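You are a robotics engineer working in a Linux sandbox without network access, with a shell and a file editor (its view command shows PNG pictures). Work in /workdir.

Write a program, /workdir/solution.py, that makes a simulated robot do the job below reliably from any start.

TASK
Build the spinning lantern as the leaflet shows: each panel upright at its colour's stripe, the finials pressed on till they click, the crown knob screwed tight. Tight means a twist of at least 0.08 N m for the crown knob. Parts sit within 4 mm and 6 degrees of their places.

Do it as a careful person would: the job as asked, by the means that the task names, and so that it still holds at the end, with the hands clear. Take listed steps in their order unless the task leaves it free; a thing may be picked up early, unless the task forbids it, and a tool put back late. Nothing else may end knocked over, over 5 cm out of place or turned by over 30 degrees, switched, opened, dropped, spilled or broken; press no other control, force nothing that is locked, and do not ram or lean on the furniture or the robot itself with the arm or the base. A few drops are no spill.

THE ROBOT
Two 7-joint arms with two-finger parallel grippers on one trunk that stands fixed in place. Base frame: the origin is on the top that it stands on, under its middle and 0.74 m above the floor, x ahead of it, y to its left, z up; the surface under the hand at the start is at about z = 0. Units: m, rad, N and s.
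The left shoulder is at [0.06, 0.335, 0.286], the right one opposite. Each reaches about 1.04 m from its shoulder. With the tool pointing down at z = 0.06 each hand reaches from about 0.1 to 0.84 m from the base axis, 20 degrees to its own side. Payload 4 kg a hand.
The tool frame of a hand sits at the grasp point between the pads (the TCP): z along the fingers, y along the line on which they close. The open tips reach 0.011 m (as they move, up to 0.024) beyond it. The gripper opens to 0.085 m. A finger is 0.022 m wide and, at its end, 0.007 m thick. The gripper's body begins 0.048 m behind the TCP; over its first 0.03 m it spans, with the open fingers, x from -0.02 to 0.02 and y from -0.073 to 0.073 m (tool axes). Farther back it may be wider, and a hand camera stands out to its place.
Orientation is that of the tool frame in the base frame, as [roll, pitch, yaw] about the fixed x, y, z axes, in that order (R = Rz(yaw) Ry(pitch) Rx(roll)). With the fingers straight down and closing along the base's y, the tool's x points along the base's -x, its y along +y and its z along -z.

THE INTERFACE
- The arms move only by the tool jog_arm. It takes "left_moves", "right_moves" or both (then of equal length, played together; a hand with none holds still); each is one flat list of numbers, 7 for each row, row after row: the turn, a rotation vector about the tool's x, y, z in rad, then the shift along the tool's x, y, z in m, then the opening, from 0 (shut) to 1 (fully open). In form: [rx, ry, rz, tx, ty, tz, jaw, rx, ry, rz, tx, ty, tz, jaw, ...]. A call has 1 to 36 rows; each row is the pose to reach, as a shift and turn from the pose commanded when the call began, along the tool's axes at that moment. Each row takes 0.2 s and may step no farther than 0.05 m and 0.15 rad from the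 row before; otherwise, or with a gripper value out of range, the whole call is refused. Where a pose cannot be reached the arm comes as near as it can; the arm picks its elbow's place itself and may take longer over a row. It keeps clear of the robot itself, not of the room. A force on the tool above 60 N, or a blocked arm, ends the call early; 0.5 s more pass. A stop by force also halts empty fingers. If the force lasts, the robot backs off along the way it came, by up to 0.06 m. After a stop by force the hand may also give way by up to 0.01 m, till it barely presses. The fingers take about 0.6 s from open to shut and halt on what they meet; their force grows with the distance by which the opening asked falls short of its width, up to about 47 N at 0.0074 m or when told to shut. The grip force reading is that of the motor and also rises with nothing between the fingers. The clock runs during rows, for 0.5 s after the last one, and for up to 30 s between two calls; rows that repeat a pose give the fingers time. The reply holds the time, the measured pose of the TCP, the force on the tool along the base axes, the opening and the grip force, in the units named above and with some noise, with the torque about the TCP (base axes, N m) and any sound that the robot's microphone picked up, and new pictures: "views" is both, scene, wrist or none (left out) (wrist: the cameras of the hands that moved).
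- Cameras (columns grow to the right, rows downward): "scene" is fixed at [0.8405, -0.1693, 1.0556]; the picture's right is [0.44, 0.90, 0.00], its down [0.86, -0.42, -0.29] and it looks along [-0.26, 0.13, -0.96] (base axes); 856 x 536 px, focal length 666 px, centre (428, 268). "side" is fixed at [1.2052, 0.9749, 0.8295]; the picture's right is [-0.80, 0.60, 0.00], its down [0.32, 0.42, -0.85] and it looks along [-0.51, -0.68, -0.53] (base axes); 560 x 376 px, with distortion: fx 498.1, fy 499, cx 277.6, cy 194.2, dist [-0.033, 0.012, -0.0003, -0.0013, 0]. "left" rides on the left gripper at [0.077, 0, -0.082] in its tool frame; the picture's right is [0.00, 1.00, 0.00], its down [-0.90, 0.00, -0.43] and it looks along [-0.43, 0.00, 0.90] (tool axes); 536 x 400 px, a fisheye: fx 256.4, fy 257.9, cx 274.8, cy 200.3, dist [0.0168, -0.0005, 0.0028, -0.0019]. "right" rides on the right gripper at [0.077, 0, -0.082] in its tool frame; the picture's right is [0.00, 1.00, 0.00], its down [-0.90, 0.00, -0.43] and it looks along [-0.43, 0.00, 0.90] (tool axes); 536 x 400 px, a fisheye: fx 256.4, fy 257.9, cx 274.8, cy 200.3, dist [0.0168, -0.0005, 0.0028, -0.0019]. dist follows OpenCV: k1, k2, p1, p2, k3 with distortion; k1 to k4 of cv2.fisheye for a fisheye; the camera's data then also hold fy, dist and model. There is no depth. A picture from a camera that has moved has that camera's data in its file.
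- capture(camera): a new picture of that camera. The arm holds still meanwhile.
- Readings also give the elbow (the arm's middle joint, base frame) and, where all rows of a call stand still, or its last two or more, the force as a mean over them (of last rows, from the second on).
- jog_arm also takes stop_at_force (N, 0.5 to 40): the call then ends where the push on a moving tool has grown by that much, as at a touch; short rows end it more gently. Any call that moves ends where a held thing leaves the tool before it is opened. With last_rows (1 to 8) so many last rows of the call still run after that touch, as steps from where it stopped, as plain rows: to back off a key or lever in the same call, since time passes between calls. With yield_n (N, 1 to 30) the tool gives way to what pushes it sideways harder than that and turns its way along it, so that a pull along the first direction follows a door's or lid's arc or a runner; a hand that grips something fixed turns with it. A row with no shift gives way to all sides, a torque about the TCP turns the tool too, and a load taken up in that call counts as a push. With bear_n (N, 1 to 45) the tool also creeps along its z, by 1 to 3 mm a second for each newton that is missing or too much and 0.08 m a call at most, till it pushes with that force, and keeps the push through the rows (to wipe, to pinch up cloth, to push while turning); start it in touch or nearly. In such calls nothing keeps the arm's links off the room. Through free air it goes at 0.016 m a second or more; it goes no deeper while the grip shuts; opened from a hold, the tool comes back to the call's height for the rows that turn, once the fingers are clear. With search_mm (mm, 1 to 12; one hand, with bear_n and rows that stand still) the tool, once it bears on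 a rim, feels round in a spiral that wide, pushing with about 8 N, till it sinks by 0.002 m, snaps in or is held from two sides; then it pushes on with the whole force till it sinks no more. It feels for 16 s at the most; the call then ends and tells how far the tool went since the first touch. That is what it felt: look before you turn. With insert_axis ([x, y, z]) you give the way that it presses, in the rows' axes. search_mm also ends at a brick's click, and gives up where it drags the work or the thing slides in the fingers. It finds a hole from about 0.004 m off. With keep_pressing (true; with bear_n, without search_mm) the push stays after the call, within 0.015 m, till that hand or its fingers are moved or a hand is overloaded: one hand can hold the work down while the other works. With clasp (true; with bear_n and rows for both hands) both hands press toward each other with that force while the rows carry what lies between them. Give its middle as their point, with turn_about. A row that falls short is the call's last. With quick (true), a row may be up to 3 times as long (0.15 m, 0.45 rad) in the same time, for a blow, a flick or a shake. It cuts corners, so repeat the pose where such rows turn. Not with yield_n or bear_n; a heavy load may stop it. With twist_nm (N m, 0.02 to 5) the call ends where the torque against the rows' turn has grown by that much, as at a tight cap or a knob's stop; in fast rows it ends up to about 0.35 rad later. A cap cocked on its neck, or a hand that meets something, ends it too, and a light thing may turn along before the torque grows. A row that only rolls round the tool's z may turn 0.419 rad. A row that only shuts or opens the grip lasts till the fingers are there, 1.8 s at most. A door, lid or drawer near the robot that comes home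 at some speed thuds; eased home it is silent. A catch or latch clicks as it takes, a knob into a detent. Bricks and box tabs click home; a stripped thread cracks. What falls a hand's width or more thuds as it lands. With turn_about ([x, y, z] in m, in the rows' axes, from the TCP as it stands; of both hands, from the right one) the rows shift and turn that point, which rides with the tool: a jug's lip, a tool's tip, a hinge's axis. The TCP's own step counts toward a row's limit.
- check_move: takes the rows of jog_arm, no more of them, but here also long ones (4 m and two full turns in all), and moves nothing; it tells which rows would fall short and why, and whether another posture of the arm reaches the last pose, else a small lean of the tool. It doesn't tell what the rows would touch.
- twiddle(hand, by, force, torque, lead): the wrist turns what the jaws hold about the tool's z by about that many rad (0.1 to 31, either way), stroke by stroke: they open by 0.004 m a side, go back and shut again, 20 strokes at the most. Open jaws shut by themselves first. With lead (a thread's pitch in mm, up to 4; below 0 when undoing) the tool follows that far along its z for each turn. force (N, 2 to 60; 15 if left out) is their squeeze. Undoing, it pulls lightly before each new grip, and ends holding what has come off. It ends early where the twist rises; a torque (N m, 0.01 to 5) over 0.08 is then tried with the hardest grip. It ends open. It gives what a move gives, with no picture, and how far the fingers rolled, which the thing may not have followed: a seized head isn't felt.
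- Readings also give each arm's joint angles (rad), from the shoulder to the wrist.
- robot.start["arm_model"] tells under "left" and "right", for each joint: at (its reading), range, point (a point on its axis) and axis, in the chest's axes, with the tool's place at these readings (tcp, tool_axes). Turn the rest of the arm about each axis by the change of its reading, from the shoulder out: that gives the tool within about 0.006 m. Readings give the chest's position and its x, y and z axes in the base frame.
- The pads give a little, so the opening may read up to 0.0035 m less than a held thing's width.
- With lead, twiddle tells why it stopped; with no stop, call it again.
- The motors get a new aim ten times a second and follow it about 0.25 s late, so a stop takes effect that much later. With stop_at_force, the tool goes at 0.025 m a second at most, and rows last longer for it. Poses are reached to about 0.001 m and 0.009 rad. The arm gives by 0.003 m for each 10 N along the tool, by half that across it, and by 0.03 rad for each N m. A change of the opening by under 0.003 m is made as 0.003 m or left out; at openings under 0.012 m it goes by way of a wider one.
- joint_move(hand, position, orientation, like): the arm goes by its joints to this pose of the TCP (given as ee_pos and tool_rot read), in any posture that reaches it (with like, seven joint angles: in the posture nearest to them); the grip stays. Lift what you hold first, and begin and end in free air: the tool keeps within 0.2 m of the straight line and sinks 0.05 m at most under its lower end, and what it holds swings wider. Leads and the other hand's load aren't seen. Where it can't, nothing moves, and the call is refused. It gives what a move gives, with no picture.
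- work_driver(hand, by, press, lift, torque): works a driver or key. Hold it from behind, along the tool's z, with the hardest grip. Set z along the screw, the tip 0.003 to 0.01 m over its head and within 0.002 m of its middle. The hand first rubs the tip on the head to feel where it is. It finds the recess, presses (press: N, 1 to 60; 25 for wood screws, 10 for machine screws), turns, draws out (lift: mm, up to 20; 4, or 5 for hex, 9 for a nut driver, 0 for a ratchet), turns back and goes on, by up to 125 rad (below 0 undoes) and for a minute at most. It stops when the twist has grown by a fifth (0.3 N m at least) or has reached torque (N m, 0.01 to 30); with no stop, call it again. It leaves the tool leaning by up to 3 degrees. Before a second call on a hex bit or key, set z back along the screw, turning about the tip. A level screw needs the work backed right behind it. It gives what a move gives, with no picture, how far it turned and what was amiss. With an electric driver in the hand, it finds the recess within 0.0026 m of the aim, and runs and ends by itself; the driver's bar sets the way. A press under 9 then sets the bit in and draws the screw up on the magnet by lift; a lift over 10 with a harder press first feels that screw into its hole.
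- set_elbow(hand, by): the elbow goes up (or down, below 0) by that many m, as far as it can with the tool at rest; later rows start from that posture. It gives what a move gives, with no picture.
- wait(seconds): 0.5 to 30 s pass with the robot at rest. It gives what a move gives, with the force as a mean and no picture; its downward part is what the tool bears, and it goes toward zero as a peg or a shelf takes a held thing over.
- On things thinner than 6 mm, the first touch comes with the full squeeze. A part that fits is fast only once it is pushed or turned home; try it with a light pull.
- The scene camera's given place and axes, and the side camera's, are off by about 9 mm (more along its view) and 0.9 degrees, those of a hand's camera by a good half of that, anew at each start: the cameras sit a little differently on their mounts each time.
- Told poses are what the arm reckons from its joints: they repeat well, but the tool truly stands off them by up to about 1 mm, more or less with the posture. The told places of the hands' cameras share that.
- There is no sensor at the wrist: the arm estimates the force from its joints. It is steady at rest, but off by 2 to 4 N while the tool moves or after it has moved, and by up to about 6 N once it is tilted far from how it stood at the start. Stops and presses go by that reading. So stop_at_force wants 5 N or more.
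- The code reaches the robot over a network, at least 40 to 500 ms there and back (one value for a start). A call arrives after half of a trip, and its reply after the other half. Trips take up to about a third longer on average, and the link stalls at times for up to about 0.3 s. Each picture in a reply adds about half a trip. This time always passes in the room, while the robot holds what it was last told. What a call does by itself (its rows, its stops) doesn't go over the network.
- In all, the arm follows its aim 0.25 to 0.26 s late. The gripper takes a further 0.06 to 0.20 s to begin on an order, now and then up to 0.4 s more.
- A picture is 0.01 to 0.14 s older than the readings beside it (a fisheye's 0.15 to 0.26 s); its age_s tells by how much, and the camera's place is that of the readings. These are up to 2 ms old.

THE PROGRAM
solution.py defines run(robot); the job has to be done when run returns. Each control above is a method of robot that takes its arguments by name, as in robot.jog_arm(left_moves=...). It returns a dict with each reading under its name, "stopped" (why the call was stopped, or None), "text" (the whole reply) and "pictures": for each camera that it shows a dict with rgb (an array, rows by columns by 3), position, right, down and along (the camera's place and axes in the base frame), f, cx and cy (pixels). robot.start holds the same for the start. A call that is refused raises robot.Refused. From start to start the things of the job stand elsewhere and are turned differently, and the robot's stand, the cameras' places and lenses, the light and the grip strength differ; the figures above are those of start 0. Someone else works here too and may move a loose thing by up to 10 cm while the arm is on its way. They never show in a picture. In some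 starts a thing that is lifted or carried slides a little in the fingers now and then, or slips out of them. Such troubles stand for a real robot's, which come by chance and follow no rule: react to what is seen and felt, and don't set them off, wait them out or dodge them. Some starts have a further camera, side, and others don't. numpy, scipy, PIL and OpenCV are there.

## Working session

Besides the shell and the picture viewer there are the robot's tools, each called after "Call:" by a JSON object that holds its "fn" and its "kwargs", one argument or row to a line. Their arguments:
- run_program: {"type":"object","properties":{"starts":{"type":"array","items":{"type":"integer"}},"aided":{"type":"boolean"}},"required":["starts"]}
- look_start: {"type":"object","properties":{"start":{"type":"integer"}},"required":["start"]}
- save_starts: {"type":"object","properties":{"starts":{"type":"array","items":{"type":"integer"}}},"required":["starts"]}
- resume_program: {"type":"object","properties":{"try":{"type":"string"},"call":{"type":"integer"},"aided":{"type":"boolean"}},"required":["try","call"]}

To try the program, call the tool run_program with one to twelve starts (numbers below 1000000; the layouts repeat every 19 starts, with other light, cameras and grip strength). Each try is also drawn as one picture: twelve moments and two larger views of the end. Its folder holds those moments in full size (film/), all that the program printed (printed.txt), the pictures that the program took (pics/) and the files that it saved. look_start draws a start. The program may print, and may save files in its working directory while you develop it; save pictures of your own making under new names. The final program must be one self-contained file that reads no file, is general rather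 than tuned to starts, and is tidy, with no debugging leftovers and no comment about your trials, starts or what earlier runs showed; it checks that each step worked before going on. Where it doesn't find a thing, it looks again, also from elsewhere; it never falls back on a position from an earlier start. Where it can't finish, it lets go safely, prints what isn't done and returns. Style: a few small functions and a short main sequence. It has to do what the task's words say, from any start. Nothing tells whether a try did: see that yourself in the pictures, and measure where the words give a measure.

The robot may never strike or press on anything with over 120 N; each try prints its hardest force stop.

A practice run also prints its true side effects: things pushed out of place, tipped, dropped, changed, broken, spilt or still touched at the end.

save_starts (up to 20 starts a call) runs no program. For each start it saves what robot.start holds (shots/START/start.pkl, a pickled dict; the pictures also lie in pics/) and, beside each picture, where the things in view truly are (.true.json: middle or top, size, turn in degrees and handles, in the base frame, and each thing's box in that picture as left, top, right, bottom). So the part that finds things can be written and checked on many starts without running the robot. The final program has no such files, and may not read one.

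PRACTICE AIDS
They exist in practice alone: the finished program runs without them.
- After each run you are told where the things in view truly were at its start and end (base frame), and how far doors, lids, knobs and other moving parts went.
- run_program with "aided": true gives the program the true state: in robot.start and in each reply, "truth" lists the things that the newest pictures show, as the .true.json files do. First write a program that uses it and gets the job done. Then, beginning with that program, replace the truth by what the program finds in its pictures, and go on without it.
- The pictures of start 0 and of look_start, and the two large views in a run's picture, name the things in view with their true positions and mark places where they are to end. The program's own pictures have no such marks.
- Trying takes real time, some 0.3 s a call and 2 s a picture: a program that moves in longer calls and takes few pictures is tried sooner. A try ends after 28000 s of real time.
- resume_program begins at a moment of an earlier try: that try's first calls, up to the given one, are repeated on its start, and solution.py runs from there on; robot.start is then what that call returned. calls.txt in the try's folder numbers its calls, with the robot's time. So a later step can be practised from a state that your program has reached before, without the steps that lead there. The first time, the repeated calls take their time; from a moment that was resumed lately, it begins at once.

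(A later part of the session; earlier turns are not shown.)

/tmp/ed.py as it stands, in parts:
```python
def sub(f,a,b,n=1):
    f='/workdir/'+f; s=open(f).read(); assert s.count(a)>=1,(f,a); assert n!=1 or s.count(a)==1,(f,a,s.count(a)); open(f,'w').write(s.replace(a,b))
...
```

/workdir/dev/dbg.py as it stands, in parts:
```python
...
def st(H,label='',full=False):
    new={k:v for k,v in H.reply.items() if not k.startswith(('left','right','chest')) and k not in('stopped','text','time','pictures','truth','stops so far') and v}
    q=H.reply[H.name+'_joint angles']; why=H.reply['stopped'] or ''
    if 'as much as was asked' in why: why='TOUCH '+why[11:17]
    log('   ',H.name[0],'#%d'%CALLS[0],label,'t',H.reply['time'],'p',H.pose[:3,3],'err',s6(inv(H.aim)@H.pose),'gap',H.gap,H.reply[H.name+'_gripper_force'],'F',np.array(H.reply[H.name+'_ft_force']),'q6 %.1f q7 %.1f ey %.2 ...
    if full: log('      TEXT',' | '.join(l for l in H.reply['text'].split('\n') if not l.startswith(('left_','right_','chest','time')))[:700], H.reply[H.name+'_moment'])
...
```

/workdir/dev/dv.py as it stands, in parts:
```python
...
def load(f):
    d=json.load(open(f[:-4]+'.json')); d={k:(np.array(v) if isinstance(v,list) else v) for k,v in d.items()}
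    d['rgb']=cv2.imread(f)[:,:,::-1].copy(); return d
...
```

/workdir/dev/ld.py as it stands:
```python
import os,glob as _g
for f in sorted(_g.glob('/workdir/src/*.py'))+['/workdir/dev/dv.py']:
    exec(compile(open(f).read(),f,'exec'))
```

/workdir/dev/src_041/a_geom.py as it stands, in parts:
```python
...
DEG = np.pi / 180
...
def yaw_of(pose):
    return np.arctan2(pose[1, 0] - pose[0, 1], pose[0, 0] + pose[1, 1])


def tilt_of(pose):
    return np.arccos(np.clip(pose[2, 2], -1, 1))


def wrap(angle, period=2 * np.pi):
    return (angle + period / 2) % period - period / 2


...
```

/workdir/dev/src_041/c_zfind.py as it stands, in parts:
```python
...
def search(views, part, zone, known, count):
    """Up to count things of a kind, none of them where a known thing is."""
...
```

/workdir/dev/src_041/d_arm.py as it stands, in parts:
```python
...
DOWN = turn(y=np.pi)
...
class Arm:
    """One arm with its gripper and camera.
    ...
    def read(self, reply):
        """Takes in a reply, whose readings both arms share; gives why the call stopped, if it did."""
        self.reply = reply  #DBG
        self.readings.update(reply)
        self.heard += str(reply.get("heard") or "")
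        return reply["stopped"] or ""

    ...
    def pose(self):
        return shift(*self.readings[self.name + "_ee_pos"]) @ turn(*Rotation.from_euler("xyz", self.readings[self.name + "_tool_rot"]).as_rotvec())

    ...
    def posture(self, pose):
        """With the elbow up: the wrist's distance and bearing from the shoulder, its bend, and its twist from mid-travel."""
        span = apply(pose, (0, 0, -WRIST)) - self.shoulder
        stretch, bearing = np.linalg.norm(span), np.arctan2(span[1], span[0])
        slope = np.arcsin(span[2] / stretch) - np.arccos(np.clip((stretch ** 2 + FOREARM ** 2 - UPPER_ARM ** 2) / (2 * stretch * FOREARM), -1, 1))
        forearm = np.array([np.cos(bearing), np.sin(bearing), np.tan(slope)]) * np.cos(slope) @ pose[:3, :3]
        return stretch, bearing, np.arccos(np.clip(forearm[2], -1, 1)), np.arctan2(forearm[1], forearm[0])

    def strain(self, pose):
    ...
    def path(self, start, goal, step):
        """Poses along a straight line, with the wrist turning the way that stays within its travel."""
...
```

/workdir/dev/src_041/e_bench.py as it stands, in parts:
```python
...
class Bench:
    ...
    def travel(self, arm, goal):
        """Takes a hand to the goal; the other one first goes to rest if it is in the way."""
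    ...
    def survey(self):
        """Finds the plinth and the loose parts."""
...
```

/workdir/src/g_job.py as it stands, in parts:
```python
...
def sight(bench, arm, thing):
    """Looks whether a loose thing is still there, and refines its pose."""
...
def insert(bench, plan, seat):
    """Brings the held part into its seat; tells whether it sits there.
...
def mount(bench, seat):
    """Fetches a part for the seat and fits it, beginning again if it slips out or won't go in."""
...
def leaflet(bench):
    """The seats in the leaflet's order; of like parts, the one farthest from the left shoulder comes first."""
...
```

```bash
cd /workdir; cat > /tmp/q1.py <<'E'
import pickle,glob,sys,numpy as np
sys.path.insert(0,'/workdir/dev')
from ld import *
for k in list(range(19))+[27,46,65,84,103,122,123,127]:
    s=pickle.load(open(f'/workdir/shots/{k}/start.pkl','rb'))
    out=[]
    for n in ('left','right'):
        a=Arm(None,n,s)
        out.append('%s p%s yaw %4.0f tilt %2.0f q%s sw %5.2f tw %5.2f'%(n[0],np.round(a.pose[:3,3],2),yaw_of(a.pose@DOWN)/DEG,tilt_of(a.pose@DOWN)/DEG,np.round(s[n+'_joint angles'],1),a.swivel,a.posture(a.pose)[3]))
    print(k,' | '.join(out).replace('  ',' '))
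s=pickle.load(open(f'/workdir/shots/122/start.pkl','rb'))
print(s['arm_model']['left'])
E
python3 /tmp/q1.py
```

```text
0 l p[0.44 0.13 0.27] yaw  -0 tilt 0 q[ 0.  0.4 -0.7 1.6 0.3 1.3 2.4] sw 0.30 tw -2.65 | r p[ 0.42 -0.18 0.34] yaw  0 tilt 0 q[-0.3 0.3 -1.  1.5 0.3 1.4 2.4] sw -0.40 tw 2.74
1 l p[0.48 0.25 0.33] yaw  -0 tilt 0 q[-0.4 0.4 -0.8 1.4 0.3 1.4 2.7] sw 0.39 tw -2.94 | r p[ 0.45 -0.1  0.33] yaw  0 tilt 0 q[ 0.2 0.4 -0.4 1.4 0.2 1.4 2.5] sw -0.21 tw 2.60
2 l p[0.49 0.22 0.29] yaw  0 tilt 0 q[-0.5 0.6 -1.2 1.5 0.6 1.5 2.4] sw 0.74 tw -2.89 | r p[ 0.43 -0.15 0.26] yaw  0 tilt 0 q[-0.  0.4 -0.6 1.6 0.2 1.2 2.5] sw -0.27 tw 2.69
3 l p[0.43 0.16 0.3 ] yaw  -0 tilt 0 q[ 0.  0.3 -0.5 1.6 0.2 1.3 2.6] sw 0.20 tw -2.71 | r p[ 0.44 -0.14 0.28] yaw  -0 tilt 0 q[ 0.  0.4 -0.6 1.6 0.2 1.3 2.5] sw -0.27 tw 2.67
4 l p[0.47 0.27 0.27] yaw  -0 tilt 0 q[-0.3 0.4 -0.7 1.6 0.3 1.2 2.7] sw 0.30 tw -2.97 | r p[ 0.42 -0.19 0.34] yaw  0 tilt 0 q[-0.4 0.3 -1.  1.5 0.3 1.4 2.5] sw -0.37 tw 2.75
5 l p[0.41 0.21 0.31] yaw  -0 tilt 0 q[-0.6 0.5 -1.4 1.6 0.5 1.4 2.2] sw 0.68 tw -2.79 | r p[ 0.5 -0.22 0.26] yaw  -0 tilt 0 q[-0.4 0.6 -1.  1.5 0.5 1.3 2.4] sw -0.59 tw 2.88
6 l p[0.42 0.18 0.3 ] yaw  0 tilt 0 q[-0.1 0.3 -0.6 1.6 0.2 1.3 2.6] sw 0.20 tw -2.74 | r p[ 0.43 -0.16 0.28] yaw  -0 tilt 0 q[-0.1 0.3 -0.7 1.6 0.2 1.3 2.5] sw -0.28 tw 2.70
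7 l p[0.48 0.25 0.29] yaw  -0 tilt 0 q[-0.3 0.4 -0.7 1.5 0.3 1.3 2.7] sw 0.30 tw -2.95 | r p[ 0.45 -0.11 0.32] yaw  -0 tilt 0 q[ 0.1 0.4 -0.6 1.4 0.2 1.4 2.4] sw -0.28 tw 2.62
8 l p[0.47 0.28 0.26] yaw  0 tilt 0 q[-0.7 0.7 -1.3 1.6 0.6 1.4 2.4] sw 0.78 tw -2.99 | r p[ 0.44 -0.13 0.28] yaw  0 tilt 0 q[ 0.  0.4 -0.6 1.5 0.2 1.3 2.4] sw -0.29 tw 2.65
9 l p[0.49 0.3 0.35] yaw  0 tilt 0 q[ 2.4 -0.7 1.6 1.4 0.7 1.7 2.5] sw 0.92 tw -3.07 | r p[ 0.44 -0.15 0.26] yaw  0 tilt 0 q[ 0.  0.4 -0.6 1.6 0.2 1.2 2.5] sw -0.27 tw 2.68
10 l p[0.53 0.32 0.27] yaw  0 tilt 0 q[-0.6 0.6 -1.  1.4 0.5 1.4 2.7] sw 0.59 tw -3.11 | r p[ 0.53 -0.1  0.26] yaw  -0 tilt 0 q[ 0.2 0.6 -0.5 1.2 0.3 1.4 2.5] sw -0.33 tw 2.67
11 l p[0.43 0.16 0.34] yaw  -0 tilt 0 q[-0.1 0.3 -0.7 1.5 0.2 1.4 2.5] sw 0.25 tw -2.70 | r p[ 0.42 -0.18 0.31] yaw  0 tilt 0 q[-0.2 0.3 -0.8 1.6 0.2 1.3 2.5] sw -0.29 tw 2.74
12 l p[0.52 0.24 0.26] yaw  -0 tilt 0 q[-0.5 0.7 -1.3 1.4 0.7 1.5 2.4] sw 0.83 tw -2.94 | r p[ 0.43 -0.17 0.3 ] yaw  -0 tilt 0 q[-0.2 0.3 -0.8 1.6 0.2 1.3 2.5] sw -0.30 tw 2.72
13 l p[0.37 0.27 0.35] yaw  0 tilt 0 q[ 2.1 -0.6 1.2 1.7 0.5 1.6 2.2] sw 0.89 tw -2.93 | r p[ 0.44 -0.13 0.34] yaw  0 tilt 0 q[ 0.1 0.3 -0.5 1.4 0.2 1.5 2.5] sw -0.23 tw 2.65
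14 l p[0.43 0.16 0.35] yaw  0 tilt 0 q[-0.  0.3 -0.6 1.4 0.2 1.5 2.6] sw 0.22 tw -2.70 | r p[ 0.44 -0.14 0.33] yaw  -0 tilt 0 q[-0.  0.3 -0.7 1.5 0.2 1.4 2.5] sw -0.29 tw 2.66
15 l p[0.43 0.16 0.29] yaw  -0 tilt 0 q[-0.  0.3 -0.6 1.6 0.2 1.3 2.5] sw 0.24 tw -2.70 | r p[ 0.5 -0.21 0.3 ] yaw  -0 tilt 0 q[-0.4 0.6 -1.1 1.4 0.5 1.5 2.4] sw -0.62 tw 2.87
16 l p[0.43 0.15 0.31] yaw  -0 tilt 0 q[-0.  0.3 -0.7 1.5 0.2 1.3 2.5] sw 0.27 tw -2.68 | r p[ 0.48 -0.25 0.32] yaw  0 tilt 0 q[-0.5 0.5 -1.1 1.5 0.4 1.5 2.6] sw -0.56 tw 2.95
17 l p[0.42 0.19 0.32] yaw  -0 tilt 0 q[-0.1 0.2 -0.7 1.6 0.2 1.4 2.6] sw 0.20 tw -2.76 | r p[ 0.47 -0.27 0.31] yaw  0 tilt 0 q[-0.7 0.6 -1.4 1.5 0.6 1.5 2.4] sw -0.80 tw 2.99
18 l p[0.5 0.21 0.27] yaw  -0 tilt 0 q[-0.3 0.5 -0.9 1.5 0.4 1.3 2.5] sw 0.48 tw -2.86 | r p[ 0.44 -0.13 0.29] yaw  0 tilt 0 q[-0.  0.4 -0.7 1.5 0.3 1.3 2.4] sw -0.31 tw 2.66
27 l p[0.47 0.28 0.26] yaw  -0 tilt 0 q[-0.7 0.6 -1.3 1.6 0.6 1.3 2.5] sw 0.67 tw -3.01 | r p[ 0.46 -0.06 0.27] yaw  -0 tilt 0 q[ 0.4 0.5 -0.4 1.4 0.2 1.3 2.4] sw -0.21 tw 2.54
46 l p[0.43 0.33 0.26] yaw  0 tilt 0 q[-0.9 0.6 -1.5 1.8 0.6 1.4 2.5] sw 0.78 tw -3.12 | r p[ 0.54 -0.09 0.28] yaw  -0 tilt 0 q[ 0.2 0.6 -0.5 1.2 0.3 1.4 2.5] sw -0.33 tw 2.66
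65 l p[0.49 0.35 0.27] yaw  0 tilt 0 q[ 0.7 0.5 1.1 1.6 -0.5 1.4 -2.6] sw -0.55 tw 3.10 | r p[ 0.44 -0.13 0.32] yaw  0 tilt 0 q[ 0.  0.4 -0.7 1.5 0.2 1.4 2.5] sw -0.29 tw 2.65
84 l p[0.43 0.33 0.35] yaw  -0 tilt 0 q[-1.  0.6 -1.6 1.5 0.6 1.6 2.5] sw 0.88 tw -3.13 | r p[ 0.46 -0.06 0.28] yaw  0 tilt 0 q[ 0.4 0.4 -0.3 1.4 0.1 1.3 2.4] sw -0.16 tw 2.54
103 l p[0.44 0.32 0.3 ] yaw  0 tilt 0 q[-0.9 0.7 -1.6 1.6 0.7 1.5 2.4] sw 0.91 tw -3.09 | r p[ 0.45 -0.09 0.31] yaw  0 tilt 0 q[ 0.3 0.4 -0.4 1.4 0.2 1.4 2.5] sw -0.20 tw 2.58
122 l p[0.5 0.35 0.33] yaw  0 tilt 0 q[-0.8 0.6 -1.3 1.4 0.6 1.6 2.6] sw 0.79 tw 3.11 | r p[ 0.44 -0.14 0.31] yaw  -0 tilt 0 q[ 0.  0.4 -0.7 1.5 0.2 1.4 2.5] sw -0.28 tw 2.66
123 l p[0.46 0.29 0.28] yaw  -0 tilt 0 q[ 2.3 -0.8 1.4 1.7 0.8 1.6 2.2] sw 1.14 tw -3.02 | r p[ 0.45 -0.09 0.3 ] yaw  -0 tilt 0 q[ 0.2 0.4 -0.5 1.4 0.2 1.4 2.4] sw -0.26 tw 2.58
127 l p[0.39 0.24 0.33] yaw  0 tilt 0 q[-0.8 0.6 -1.7 1.7 0.6 1.6 2.2] sw 0.85 tw -2.87 | r p[ 0.44 -0.12 0.27] yaw  -0 tilt 0 q[ 0.1 0.4 -0.6 1.6 0.2 1.3 2.4] sw -0.28 tw 2.64
{'at': [-0.78208, 0.61453, -1.33343, 1.40132, 0.59533, 1.57359, 2.64278], 'range': [[-3.05433, 3.05433], [-2.19911, 2.19911], [-3.05433, 3.05433], [0.03491, 2.53073], [-3.05433, 3.05433], [-2.04204, 2.04204], [-3.05433, 3.05433]], 'point': [[0.06, 0.33, -0.1283], [0.0562, 0.3338, 0.0], [0.1378, 0.4238, 0.1719], [0.2213, 0.5047, 0.3474], [0.4019, 0.4005, 0.3518], [0.4949, 0.3497, 0.3523], [0.495, 0.3495, 0.1848]], 'axis': [[0.0, 0.0, -1.0], [-0.7047, 0.7095, 0.0], [0.4091, 0.4063, 0.8171], [0.3977, 0.7265, -0.5604], [0.8785, -0.4777, 0.0042], [0.4777, 0.8785, 0.0004], [0.0014, -0.0003, -1.0]], 'slides': [False, False, False, False, False, False, False], 'tcp': [0.4952, 0.3495, 0.0428], 'tool_axes': [[-1.0, -0.0008, -0.0014], [-0.0008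, 1.0, -0.0003], [0.0014, -0.0003, -1.0]]}
```

```bash
cd /workdir; ls runs/041_start127/pics | grep png | sed -n '20,75p' | tr '\n' ' '; sed -n 220,320p runs/041_start127/calls.txt | awk '{printf "%s:%s:%s ", $1,$2,substr($4,1,3)}'; cat dev/mont.py
```

```text
077_left.png 084_left.png 088_left.png 090_left.png 094_left.png 096_left.png 098_left.png 101_left.png 104_right.png 111_right.png 116_right.png 121_right.png 134_right.png 140_right.png 146_right.png 151_right.png 157_right.png 162_right.png 168_right.png 174_right.png 179_right.png 185_right.png 190_right.png 196_right.png 201_right.png 207_right.png 227_right.png 240_right.png 245_right.png 251_right.png 256_right.png 262_right.png 267_right.png 272_right.png 278_right.png 283_right.png 288_right.png 294_right.png 299_right.png 304_right.png 310_right.png 312_left.png 323_left.png 324_right.png 329_left.png 330_right.png 333_right.png 341_right.png 342_left.png 347_right.png 348_left.png 353_right.png 362_right.png 363_left.png 368_right.png 369_left.png 220:401.8:jog 221:402.0:cap 222:404.2:jog 223:407.3:jog 224:408.7:jog 225:410.7:jog 226:410.8:cap 227:413.0:jog 228:415.8:jog 229:417.2:jog 230:419.2:jog 231:419.3:cap 232:421.6:jog 233:424.8:jog 234:426.1:jog 235:428.2:jog 236:428.2:cap 237:430.5:jog 238:433.7:jog 239:435.1:jog 240:437.1:jog 241:437.2:cap 242:439.5:jog 243:442.4:jog 244:443.8:jog 245:445.8:jog 246:445.9:cap 247:448.1:jog 248:450.6:jog 249:452.0:jog 250:454.0:jog 251:454.1:cap 252:456.4:jog 253:459.1:jog 254:460.5:jog 255:462.6:jog 256:462.6:cap 257:464.9:jog 258:467.8:jog 259:469.2:jog 260:471.2:jog 261:471.3:cap 262:473.5:jog 263:476.4:jog 264:477.8:jog 265:479.8:jog 266:479.9:cap 267:482.1:jog 268:485.0:jog 269:486.0:jog 270:487.8:jog 271:487.9:cap 272:491.1:jog 273:491.1:cap 274:492.2:jog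 275:495.9:jog 276:496.9:jog 277:499.5:jog 278:502.7:jog 279:505.3:jog 280:507.3:jog 281:510.0:jog 282:513.6:jog 283:513.7:cap 284:513.9:cap 285:518.0:jog 286:522.3:jog 287:523.5:jog 288:525.4:jog 289:525.5:cap 290:525.8:cap 291:529.2:jog 292:533.4:jog 293:533.5:cap 294:534.6:jog 295:537.6:jog 296:538.6:jog 297:540.8:jog 298:546.1:jog 299:549.2:jog 300:549.3:cap 301:549.5:cap 302:552.1:jog 303:558.2:jog 304:559.2:jog 305:561.0:jog 306:561.0:cap 307:561.3:cap 308:564.0:jog 309:565.1:set 310:566.7:jog 311:567.9:set 312:568.0:cap 313:569.1:jog 314:571.2:jog 315:572.9:jog 316:574.5:jog 317:578.7:jog 318:580.1:jog 319:581.8:jog 320:581.9:cap import sys,cv2,numpy as np
# usage: mont.py out scale cols files...   (file may be path:x0,y0,x1,y1)
out,sc,cols=sys.argv[1],float(sys.argv[2]),int(sys.argv[3])
ims=[]
for f in sys.argv[4:]:
    c=None
    if ':' in f: f,c=f.split(':'); c=[int(v) for v in c.split(',')]
    im=cv2.imread(f)
    if c: im=im[c[1]:c[3],c[0]:c[2]]
    im=cv2.resize(im,None,fx=sc,fy=sc,interpolation=cv2.INTER_CUBIC if sc>1 else cv2.INTER_AREA)
    cv2.putText(im,f.split('/')[-1][:-4],(3,14),0,0.5,(255,0,255),1)
    ims.append(im)
h=max(i.shape[0] for i in ims);w=max(i.shape[1] for i in ims)
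rows=(len(ims)+cols-1)//cols
G=np.zeros((rows*h,cols*w,3),np.uint8)
for k,i in enumerate(ims): G[k//cols*h:k//cols*h+i.shape[0],k%cols*w:k%cols*w+i.shape[1]]=i
cv2.imwrite(out,G)
```

View /workdir/runs/041_start127/film.png

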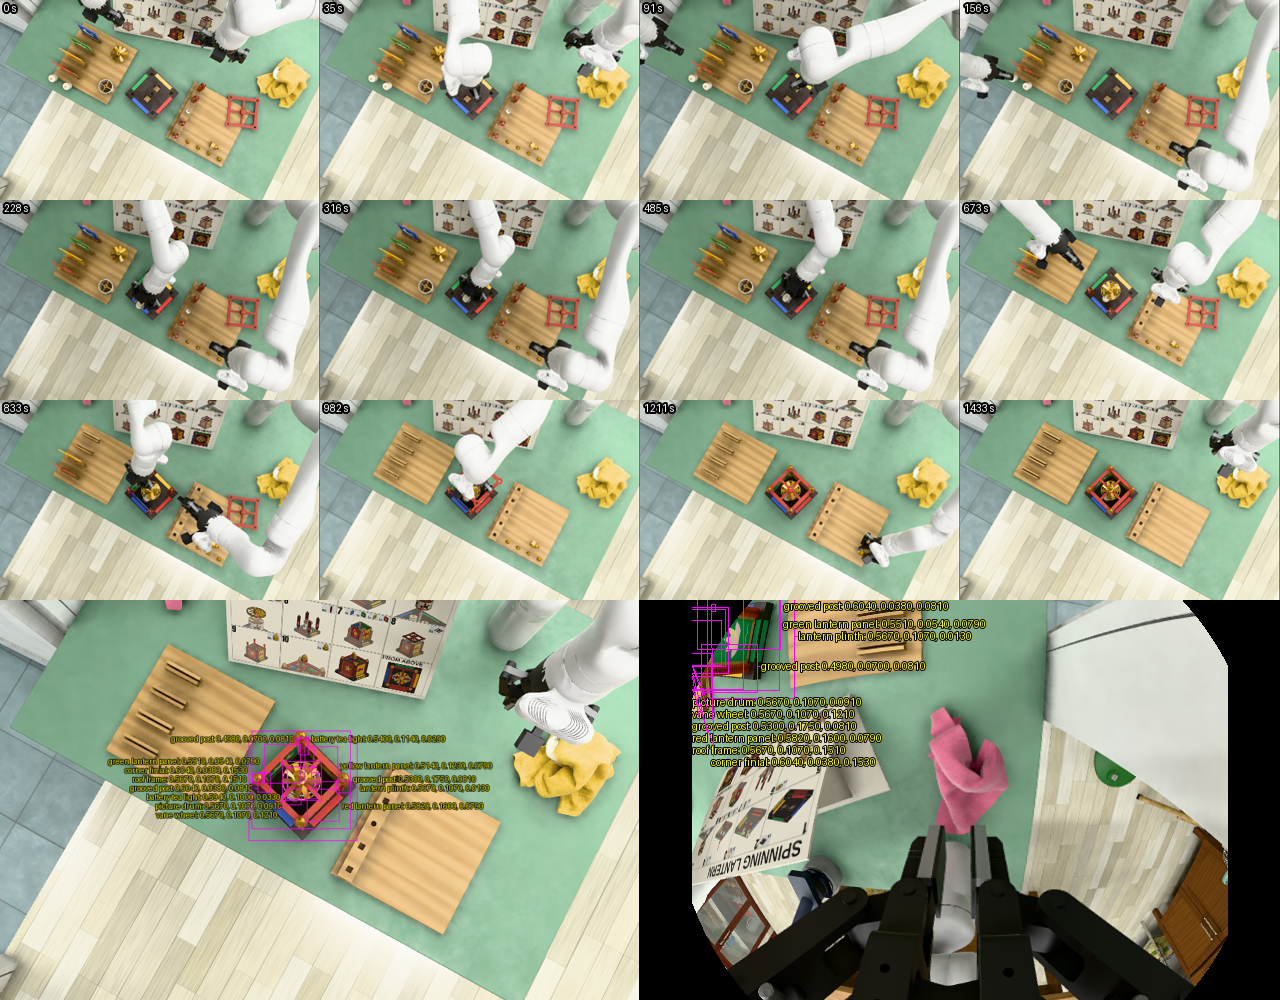

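```bash
cd /workdir/runs/041_start127/pics; python3 /workdir/dev/mont.py /tmp/a.png 1.6 4 $(for n in 111 116 121 134 140 162 207 227 240 267 304 310; do echo ${n}_right.png:155,110,395,330; done)
```

```text
(no output)
```

View /tmp/a.png

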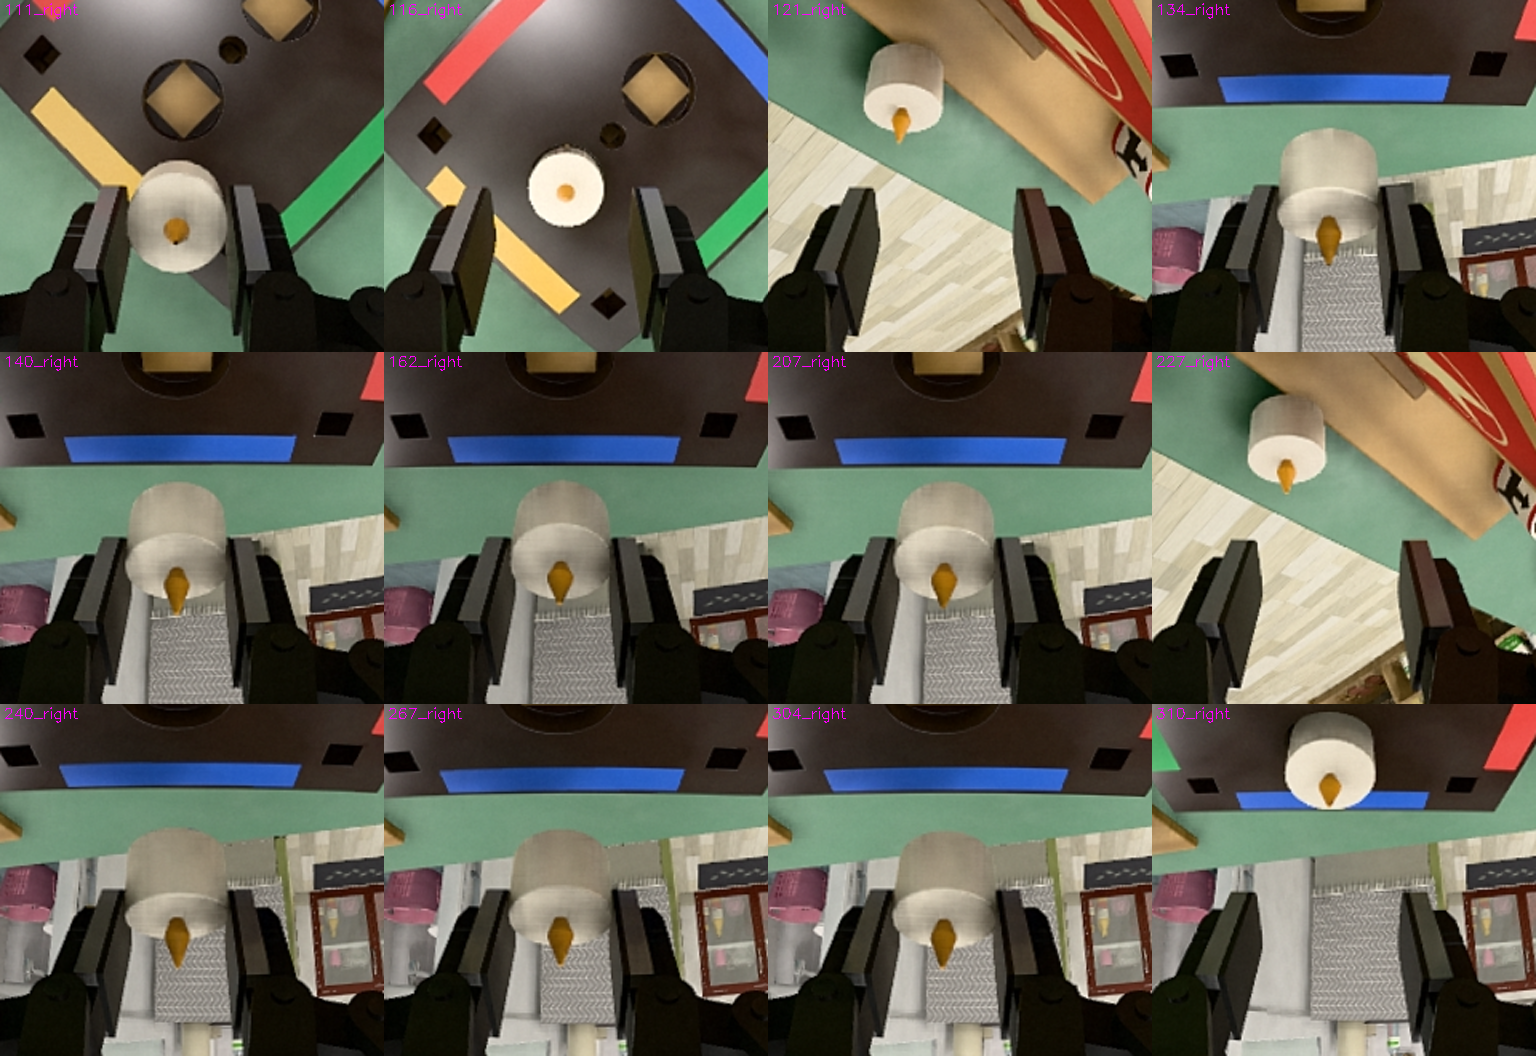

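```bash
cd /workdir; cat > /tmp/q2.py <<'E'
import glob,re,numpy as np
from scipy.spatial.transform import Rotation as R
def six(s): return np.array([float(x) for x in re.findall(r'-?[\d.]+',s)])
rows=[]
for r in sorted(glob.glob('/workdir/runs/0[234]*_start*/log.txt')):
    if r.split('/')[3][:3] not in ('025','026','029','033','040'): continue
    t=open(r).read()
    for seg in re.split(r'\nSTEP ',t)[1:]:
        if 'tea light' not in seg.split('\n')[0]: continue
        seg=seg[seg.rfind('PICK'):]
        g=six(re.search(r'grip (\[[^]]*\])',seg)[1]); 
        b=re.findall(r'fit both.* at (\[[^]]*\])',seg); s=re.findall(r'fit sight.* at (\[[^]]*\])',seg)
        if not b: continue
        tl=lambda x: np.degrees(np.arccos(R.from_rotvec(six(x)[3:],degrees=True).as_matrix()[2,2]))
        G=R.from_rotvec(g[3:],degrees=True).as_matrix(); lean=np.degrees(np.arcsin(G[2,0]))
        hs=re.findall(r'height (-?[\d.]+) lat',seg); ld=re.findall(r'fit load.*sup ([\d.]+)',seg); ch=re.findall(r'in hand change (\[[^]]*\])',seg)
        pl=re.findall(r'fit placed.*sup ([\d.]+)/\d+ d (\[[^]]*\])',seg)
        rows.append((tl(b[-1]),tl(s[-1]),lean,hs,ld[:1],ch[:1],pl[-1:],r.split('/')[3]))
flat=[r for r in rows if r[0]<6]
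print(len(flat),'flat; catches',[ (round(r[2]),r[3],r[7]) for r in flat if len(r[3])>1])
print('flat placed d z', np.percentile([six(r[6][0][1])[2] for r in flat if r[6]],(0,10,50,90,100)),'sup',np.percentile([float(r[6][0][0]) for r in flat if r[6]],(0,10,50)))
print('flat heights',np.percentile([float(r[3][-1]) for r in flat if r[3]],(0,10,50,90,100)))
for r in sorted(rows,key=lambda r:r[0]):
    if r[0]>=6: print('%.0f/%.0f lean %3.0f'%r[:3],','.join(r[3]),*r[4],*r[5],*(r[6][0] if r[6] else ()),r[7].replace('_start',':'))
E
python3 /tmp/q2.py
```

```text
71 flat; catches [(10, ['4.7', '-1.5'], '029_start84'), (10, ['4.7', '-0.7'], '040_start115')]
flat placed d z [-1.3 -1.  -0.8 -0.5 -0.1] sup [0.6  0.66 0.74]
flat heights [-2.3 -1.6 -0.7  0.3  2.2]
15/16 lean  20 -1.0 0.84 [-0.1 0.2 3.7 | -0.2 -0.8 -0.0] 0.93 [-0.0 0.2 -0.9 | 0.6 0.7 0.0] 029:88
15/16 lean  20 -0.8 0.85 [-0.1 0.2 0.9 | -0.1 -1.2 -0.0] 0.97 [0.9 -0.9 -0.5 | -0.2 -0.7 0.0] 029:86
16/19 lean  20 -0.4 0.87 [-0.1 -0.3 0.3 | 0.0 -0.4 -0.0] 0.79 [0.4 -0.4 -0.6 | 0.0 0.5 0.0] 040:107
16/17 lean  20 -0.5 0.84 [-0.1 -0.1 0.1 | -0.3 0.1 -0.0] 0.92 [0.5 0.2 -0.5 | -0.2 -0.4 -0.0] 026:67
16/17 lean  20 -1.5 0.88 [-0.0 0.0 1.2 | -0.2 -0.3 -0.0] 0.85 [-0.3 0.2 -1.2 | -0.9 -1.0 -0.1] 033:105
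16/17 lean  20 -1.7 0.86 [0.0 0.3 1.6 | -0.2 0.7 0.0] 0.89 [-0.0 0.2 -1.0 | -0.1 1.4 0.0] 026:69
17/22 lean  20 -0.8 0.79 [-0.6 -0.2 1.3 | 0.4 -2.0 0.0] 0.87 [-0.1 -0.1 -0.9 | 0.2 -0.9 -0.1] 026:72
18/20 lean  30 -2.0 0.80 [-0.1 0.0 1.5 | -0.0 -1.7 -0.0] 0.98 [0.3 0.3 -0.9 | -0.1 0.3 -0.0] 026:76
20/22 lean  30 -1.4 0.79 [0.1 0.0 1.7 | 0.0 0.2 -0.0] 0.98 [-0.6 0.7 -0.7 | -0.2 0.2 -0.0] 040:114
20/24 lean  20 0.0 0.79 [-0.1 0.1 -0.4 | 0.1 -1.8 -0.0] 0.84 [0.1 -0.3 -0.6 | 0.1 -0.6 0.1] 033:104
21/24 lean  30 -1.5 0.81 [0.2 0.4 1.3 | -0.0 0.1 -0.0] 0.98 [-0.2 0.1 -0.8 | -0.1 -0.1 -0.0] 025:57
21/22 lean  20 -0.9 0.84 [-0.1 0.3 0.8 | 0.1 -0.5 0.0] 0.90 [1.0 0.0 -0.6 | 0.3 -0.5 -0.0] 040:110
21/21 lean  30 -1.4 0.81 [0.1 -0.2 2.0 | -0.1 1.0 -0.0] 0.94 [-0.3 0.3 -0.7 | -0.0 1.3 0.0] 033:95
22/21 lean  20 -0.4 0.83 [-0.1 0.5 0.2 | -0.4 -0.7 -0.0] 0.90 [0.4 -0.1 -0.7 | 0.9 0.3 0.1] 026:73
22/24 lean  30 -2.5 0.89 [-0.6 0.3 2.4 | -0.1 -1.8 -0.0] 0.98 [0.4 -0.4 -0.7 | 0.1 0.2 0.0] 029:87
22/24 lean  30 -2.2 0.87 [0.1 -0.5 1.5 | 0.0 0.2 -0.0] 0.99 [-0.1 -0.1 -0.2 | 0.2 0.6 0.0] 033:106
22/18 lean  20 -0.8 0.81 [0.0 -0.1 1.3 | 0.1 0.4 0.0] 0.92 [0.0 -0.2 -0.8 | 0.5 -1.0 0.1] 029:91
22/22 lean  20 -1.8 0.86 [0.1 0.1 1.6 | -0.0 0.8 -0.0] 0.90 [-0.2 -0.1 -0.8 | -0.2 -0.9 -0.0] 025:66
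22/24 lean  20 -2.0 0.87 [-0.3 0.6 2.4 | -0.5 -0.8 -0.0] 0.91 [-0.2 -0.0 -0.6 | 0.3 0.7 -0.1] 029:87
22/23 lean  20 -1.4 0.83 [0.1 0.2 2.9 | -0.0 0.9 -0.0] 0.89 [-0.2 0.3 -0.9 | -0.2 -0.8 0.0] 029:85
23/24 lean  20 -1.0 0.85 [0.0 0.3 1.8 | -0.1 0.5 -0.0] 0.95 [-0.1 0.1 -0.8 | 0.2 0.5 0.0] 033:92
23/24 lean  30 -1.3 0.88 [0.0 -0.1 1.4 | -0.0 0.1 0.0] 0.99 [0.5 -0.2 -0.6 | 0.1 0.2 -0.0] 025:60
24/24 lean  30 -2.6 0.90 [0.0 -0.6 2.6 | 0.1 -0.4 0.0] 0.98 [0.4 -0.3 -0.9 | 0.6 0.5 -0.0] 033:98
24/25 lean  20 -1.4 0.87 [-0.0 0.2 2.0 | -0.1 -0.0 0.0] 0.93 [0.0 -0.4 -0.9 | 0.6 1.3 0.1] 026:68
25/25 lean  20 -1.3 0.92 [-0.0 -0.0 1.2 | 0.2 0.1 0.0] 0.88 [-0.7 -0.1 -0.9 | 0.8 -0.2 -0.0] 040:108
25/25 lean  20 4.8,-1.2 0.89 [0.0 0.0 1.2 | 0.0 0.8 0.0] 0.85 [-0.2 -0.3 -0.7 | 1.1 -0.8 -0.0] 040:108
25/25 lean  20 -0.6 0.90 [-0.0 -0.2 1.2 | -0.0 0.4 0.0] 0.96 [-0.4 -0.1 -1.0 | 1.1 -1.1 -0.1] 025:89
26/26 lean  30 -2.7 0.93 [0.8 0.2 3.6 | -0.1 3.2 -0.0] 0.95 [-0.2 -0.5 -0.9 | 0.5 1.1 -0.0] 026:68
26/26 lean  20 -0.5 0.88 [-0.1 0.3 1.0 | -0.1 -0.2 -0.0] 0.95 [0.3 -0.9 -0.4 | -0.3 0.3 -0.0] 040:116
26/26 lean  30 -2.6 0.89 [0.1 -0.2 3.8 | -0.0 0.6 -0.0] 0.98 [0.5 0.3 -0.9 | 0.6 0.9 -0.0] 029:79
26/26 lean  20 -1.4 0.90 [0.0 -0.0 3.7 | -0.0 0.7 0.0] 0.93 [-0.2 -0.2 -1.0 | 1.1 -0.5 -0.0] 025:89
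26/26 lean  20 -1.2 0.82 [0.1 -0.0 1.5 | -0.1 1.1 -0.0] 0.92 [-0.2 0.3 -1.2 | 0.8 -1.6 0.0] 025:63
26/26 lean  20 -0.3 0.80 [-0.0 -0.1 0.5 | 0.1 0.0 0.0] 0.84 [-0.0 0.2 -0.9 | -0.0 0.8 -0.0] 026:97
26/27 lean  30 0.6 0.76 [-0.1 -0.4 0.0 | 0.1 -0.0 -0.0] 0.98 [0.1 -0.0 -0.7 | 0.9 -0.0 -0.0] 040:107
26/26 lean  20 -1.0 0.85 [0.2 -0.2 1.1 | -0.1 2.4 -0.0] 0.91 [-0.4 -0.1 -0.6 | 0.3 0.7 0.0] 033:106
27/27 lean  30 5.7,-0.7 0.85 [0.2 -0.3 1.2 | 0.2 2.5 -0.0] 0.78 [0.6 0.3 -0.5 | 0.1 0.1 -0.1] 040:117
27/27 lean -30 0.8 0.66 [-0.0 0.3 -0.3 | 0.1 -0.1 -0.0] 0.64 [-0.8 -0.5 -0.2 | -0.2 -0.2 0.0] 026:70
27/27 lean  20 -1.6 0.91 [0.1 0.6 2.1 | -0.0 1.8 -0.0] 0.89 [0.2 -0.2 -1.0 | 1.2 -0.1 -0.1] 026:70
27/27 lean  30 -1.3 0.79 [-0.1 0.1 1.5 | 0.1 -0.8 -0.0] 0.96 [-0.3 -0.4 -0.8 | -0.1 1.3 -0.0] 025:64
27/27 lean  20 6.6,0.2 0.80 [-0.1 0.2 -0.2 | -0.2 -0.4 0.0] 0.97 [-0.4 -0.0 -0.2 | 0.2 0.5 0.1] 025:78
27/27 lean  30 -3.3 0.76 [0.3 -0.2 3.9 | -0.0 2.1 0.0] 0.94 [0.3 0.5 -0.9 | -0.2 1.5 0.0] 033:102
27/28 lean  30 -1.8 0.92 [0.4 0.2 5.2 | -0.0 2.8 -0.0] 0.96 [0.7 -0.0 -1.0 | 1.4 0.2 0.0] 026:69
27/28 lean  20 -0.9 0.86 [0.0 -0.2 1.3 | -0.1 0.8 0.0] 0.93 [-0.0 0.0 -0.9 | 0.7 -1.0 -0.0] 029:82
28/28 lean  20 -1.0 0.83 [0.1 0.3 1.5 | -0.1 1.3 -0.0] 0.93 [0.3 -0.2 -0.9 | 0.9 -0.3 -0.0] 033:101
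28/28 lean  30 -2.1 0.81 [0.2 -0.6 1.8 | 0.0 1.7 -0.0] 1.00 [0.6 0.4 0.0 | -0.2 0.7 0.0] 029:83
29/29 lean -30 0.8 0.82 [-0.0 -1.2 -0.0 | 0.4 -0.0 -0.0] 0.60 [-0.2 -0.4 -0.5 | -0.1 -0.2 0.0] 040:115
29/29 lean -30 0.3 0.79 [-0.1 0.0 0.4 | 0.0 0.3 0.0] 0.61 [-0.3 0.7 -0.3 | -0.1 -0.3 -0.1] 025:77
29/29 lean  30 -1.2 0.90 [0.2 0.3 1.6 | -0.1 3.3 0.0] 0.91 [-0.5 -0.2 -0.8 | 0.1 0.5 0.0] 029:88
30/30 lean -30 0.3 0.83 [-0.1 0.3 0.2 | -0.3 0.3 0.0] 0.63 [-0.2 -0.0 -0.2 | -0.2 -0.2 -0.0] 026:96
```

```bash
cd /workdir; python3 - <<'E'
import sys; sys.path.insert(0,'/tmp')
from ed import *
sub('src/d_arm.py','''        """With the elbow up: the wrist's distance and bearing from the shoulder, its bend, and its twist from mid-travel."""
''','''        """With the elbow up: the wrist's distance and bearing from the shoulder, its bend, and its twist from mid-travel.

        Near half a turn, the last joint's reading tells which way round the wrist is twisted."""
''')
sub('src/d_arm.py','''        return stretch, bearing, np.arccos(np.clip(forearm[2], -1, 1)), np.arctan2(forearm[1], forearm[0])
''','''        wound = -0.35 * self.side * np.sign(self.readings[self.name + "_joint angles"][6])
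        return stretch, bearing, np.arccos(np.clip(forearm[2], -1, 1)), wound + wrap(np.arctan2(forearm[1], forearm[0]) - wound)
''')
E
cat > dev/x_short.py <<'E'
# harness: only the first LAST steps
LAST=2
def build(bench):
    bench.survey(); bench.seats=leaflet(bench)
    for seat in bench.seats[:LAST]: mount(bench,seat)
E
python3 /tmp/q1.py | grep -E '^(65|122|84|17) '; grep -n 'joint' dev/mock.py | cut -c1-160; dev/build.sh dev/dbg.py dev/x_short.py
```

```text
17 l p[0.42 0.19 0.32] yaw  -0 tilt 0 q[-0.1 0.2 -0.7 1.6 0.2 1.4 2.6] sw 0.20 tw -2.76 | r p[ 0.47 -0.27 0.31] yaw  0 tilt 0 q[-0.7 0.6 -1.4 1.5 0.6 1.5 2.4] sw -0.80 tw 2.99
65 l p[0.49 0.35 0.27] yaw  0 tilt 0 q[ 0.7 0.5 1.1 1.6 -0.5 1.4 -2.6] sw -0.55 tw 3.10 | r p[ 0.44 -0.13 0.32] yaw  0 tilt 0 q[ 0.  0.4 -0.7 1.5 0.2 1.4 2.5] sw -0.29 tw 2.65
84 l p[0.43 0.33 0.35] yaw  -0 tilt 0 q[-1.  0.6 -1.6 1.5 0.6 1.6 2.5] sw 0.88 tw -3.13 | r p[ 0.46 -0.06 0.28] yaw  0 tilt 0 q[ 0.4 0.4 -0.3 1.4 0.1 1.3 2.4] sw -0.16 tw 2.54
122 l p[0.5 0.35 0.33] yaw  0 tilt 0 q[-0.8 0.6 -1.3 1.4 0.6 1.6 2.6] sw 0.79 tw -3.17 | r p[ 0.44 -0.14 0.31] yaw  -0 tilt 0 q[ 0.  0.4 -0.7 1.5 0.2 1.4 2.5] sw -0.28 tw 2.66
1937 solution.py
```

Call:
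{"fn": "run_program", "kwargs": {
  "starts": [122,127]
}}

```text
start 122: the program ran to its end; ended at 208 s after 98 calls; force stops 0; side effects: none; picture: runs/043_start122/film.png
truly, at the start (base frame, m): lantern plinth middle [0.513, 0.113, 0.013], turned -86.0 degrees; battery tea light middle [0.678, -0.061, 0.019], turned -95.0 degrees; battery tea light middle [0.69, -0.174, 0.019], turned -96.0 degrees; lantern spindle middle [0.565, 0.27, 0.068], turned 90.0 degrees; picture drum middle [0.644, 0.002, 0.02], turned 96.0 degrees; vane wheel middle [0.523, -0.085, 0.018], turned 88.0 degrees; grooved post middle [0.669, 0.27, 0.082], turned 90.0 degrees; grooved post middle [0.617, 0.27, 0.082], turned 90.0 degrees; grooved post middle [0.513, 0.27, 0.082], turned 90.0 degrees; grooved post middle [0.461, 0.27, 0.082], turned 90.0 degrees; red lantern panel middle [0.65, -0.225, 0.061], turned 90.0 degrees; yellow lantern panel middle [0.592, -0.225, 0.061], turned 90.0 degrees; green lantern panel middle [0.534, -0.225, 0.061], turned 90.0 degrees; blue lantern panel middle [0.476, -0.225, 0.061], turned 90.0 degrees; roof frame middle [0.488, 0.456, 0.023], turned 19.0 degrees; corner finial middle [0.652, 0.332, 0.016], turned 1.0 degrees
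truly, at the end (base frame, m): lantern plinth middle [0.513, 0.113, 0.013], turned -86.0 degrees; battery tea light middle [0.515, 0.085, 0.029], turned -23.0 degrees; battery tea light middle [0.512, 0.141, 0.029], turned 107.0 degrees; lantern spindle middle [0.565, 0.27, 0.068], turned 90.0 degrees; picture drum middle [0.644, 0.002, 0.02], turned 96.0 degrees; vane wheel middle [0.523, -0.085, 0.018], turned 88.0 degrees; grooved post middle [0.669, 0.27, 0.082], turned 90.0 degrees; grooved post middle [0.617, 0.27, 0.082], turned 90.0 degrees; grooved post middle [0.513, 0.27, 0.082], turned 90.0 degrees; grooved post middle [0.461, 0.27, 0.082], turned 90.0 degrees; red lantern panel middle [0.65, -0.225, 0.061], turned 90.0 degrees; yellow lantern panel middle [0.592, -0.225, 0.061], turned 90.0 degrees; green lantern panel middle [0.534, -0.225, 0.061], turned 90.0 degrees; blue lantern panel middle [0.476, -0.225, 0.061], turned 90.0 degrees; roof frame middle [0.488, 0.456, 0.023], turned 19.0 degrees; corner finial middle [0.652, 0.332, 0.016], turned 1.0 degrees

start 127: the program ran to its end; ended at 559 s after 305 calls; force stops 0; side effects: none; picture: runs/043_start127/film.png
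truly, at the start (base frame, m): lantern plinth middle [0.568, 0.111, 0.013], turned 165.0 degrees; battery tea light middle [0.704, -0.277, 0.016], turned -13.0 degrees; battery tea light middle [0.705, -0.21, 0.016], turned 71.0 degrees; lantern spindle middle [0.565, 0.27, 0.068], turned 90.0 degrees; picture drum middle [0.632, -0.064, 0.028], turned 90.0 degrees; vane wheel middle [0.487, -0.09, 0.018], turned 90.0 degrees; grooved post middle [0.669, 0.27, 0.082], turned 90.0 degrees; grooved post middle [0.617, 0.27, 0.082], turned 90.0 degrees; grooved post middle [0.513, 0.27, 0.082], turned 90.0 degrees; grooved post middle [0.461, 0.27, 0.082], turned 90.0 degrees; red lantern panel middle [0.65, -0.225, 0.061], turned 90.0 degrees; yellow lantern panel middle [0.592, -0.225, 0.061], turned 90.0 degrees; green lantern panel middle [0.534, -0.225, 0.061], turned 90.0 degrees; blue lantern panel middle [0.476, -0.225, 0.061], turned 90.0 degrees; roof frame middle [0.456, 0.472, 0.023], turned -159.0 degrees; corner finial middle [0.67, 0.33, 0.019], turned 90.0 degrees
truly, at the end (base frame, m): lantern plinth middle [0.567, 0.108, 0.013], turned 164.0 degrees; battery tea light middle [0.541, 0.116, 0.029], turned 28.0 degrees; battery tea light middle [0.596, 0.1, 0.033], turned 24.0 degrees; lantern spindle middle [0.565, 0.27, 0.068], turned 90.0 degrees; picture drum middle [0.632, -0.064, 0.028], turned 90.0 degrees; vane wheel middle [0.487, -0.09, 0.018], turned 90.0 degrees; grooved post middle [0.669, 0.27, 0.082], turned 90.0 degrees; grooved post middle [0.617, 0.27, 0.082], turned 90.0 degrees; grooved post middle [0.513, 0.27, 0.082], turned 90.0 degrees; grooved post middle [0.461, 0.27, 0.082], turned 90.0 degrees; red lantern panel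 middle [0.65, -0.225, 0.061], turned 90.0 degrees; yellow lantern panel middle [0.592, -0.225, 0.061], turned 90.0 degrees; green lantern panel middle [0.534, -0.225, 0.061], turned 90.0 degrees; blue lantern panel middle [0.476, -0.225, 0.061], turned 90.0 degrees; roof frame middle [0.456, 0.472, 0.023], turned -159.0 degrees; corner finial middle [0.67, 0.33, 0.019], turned 90.0 degrees
```

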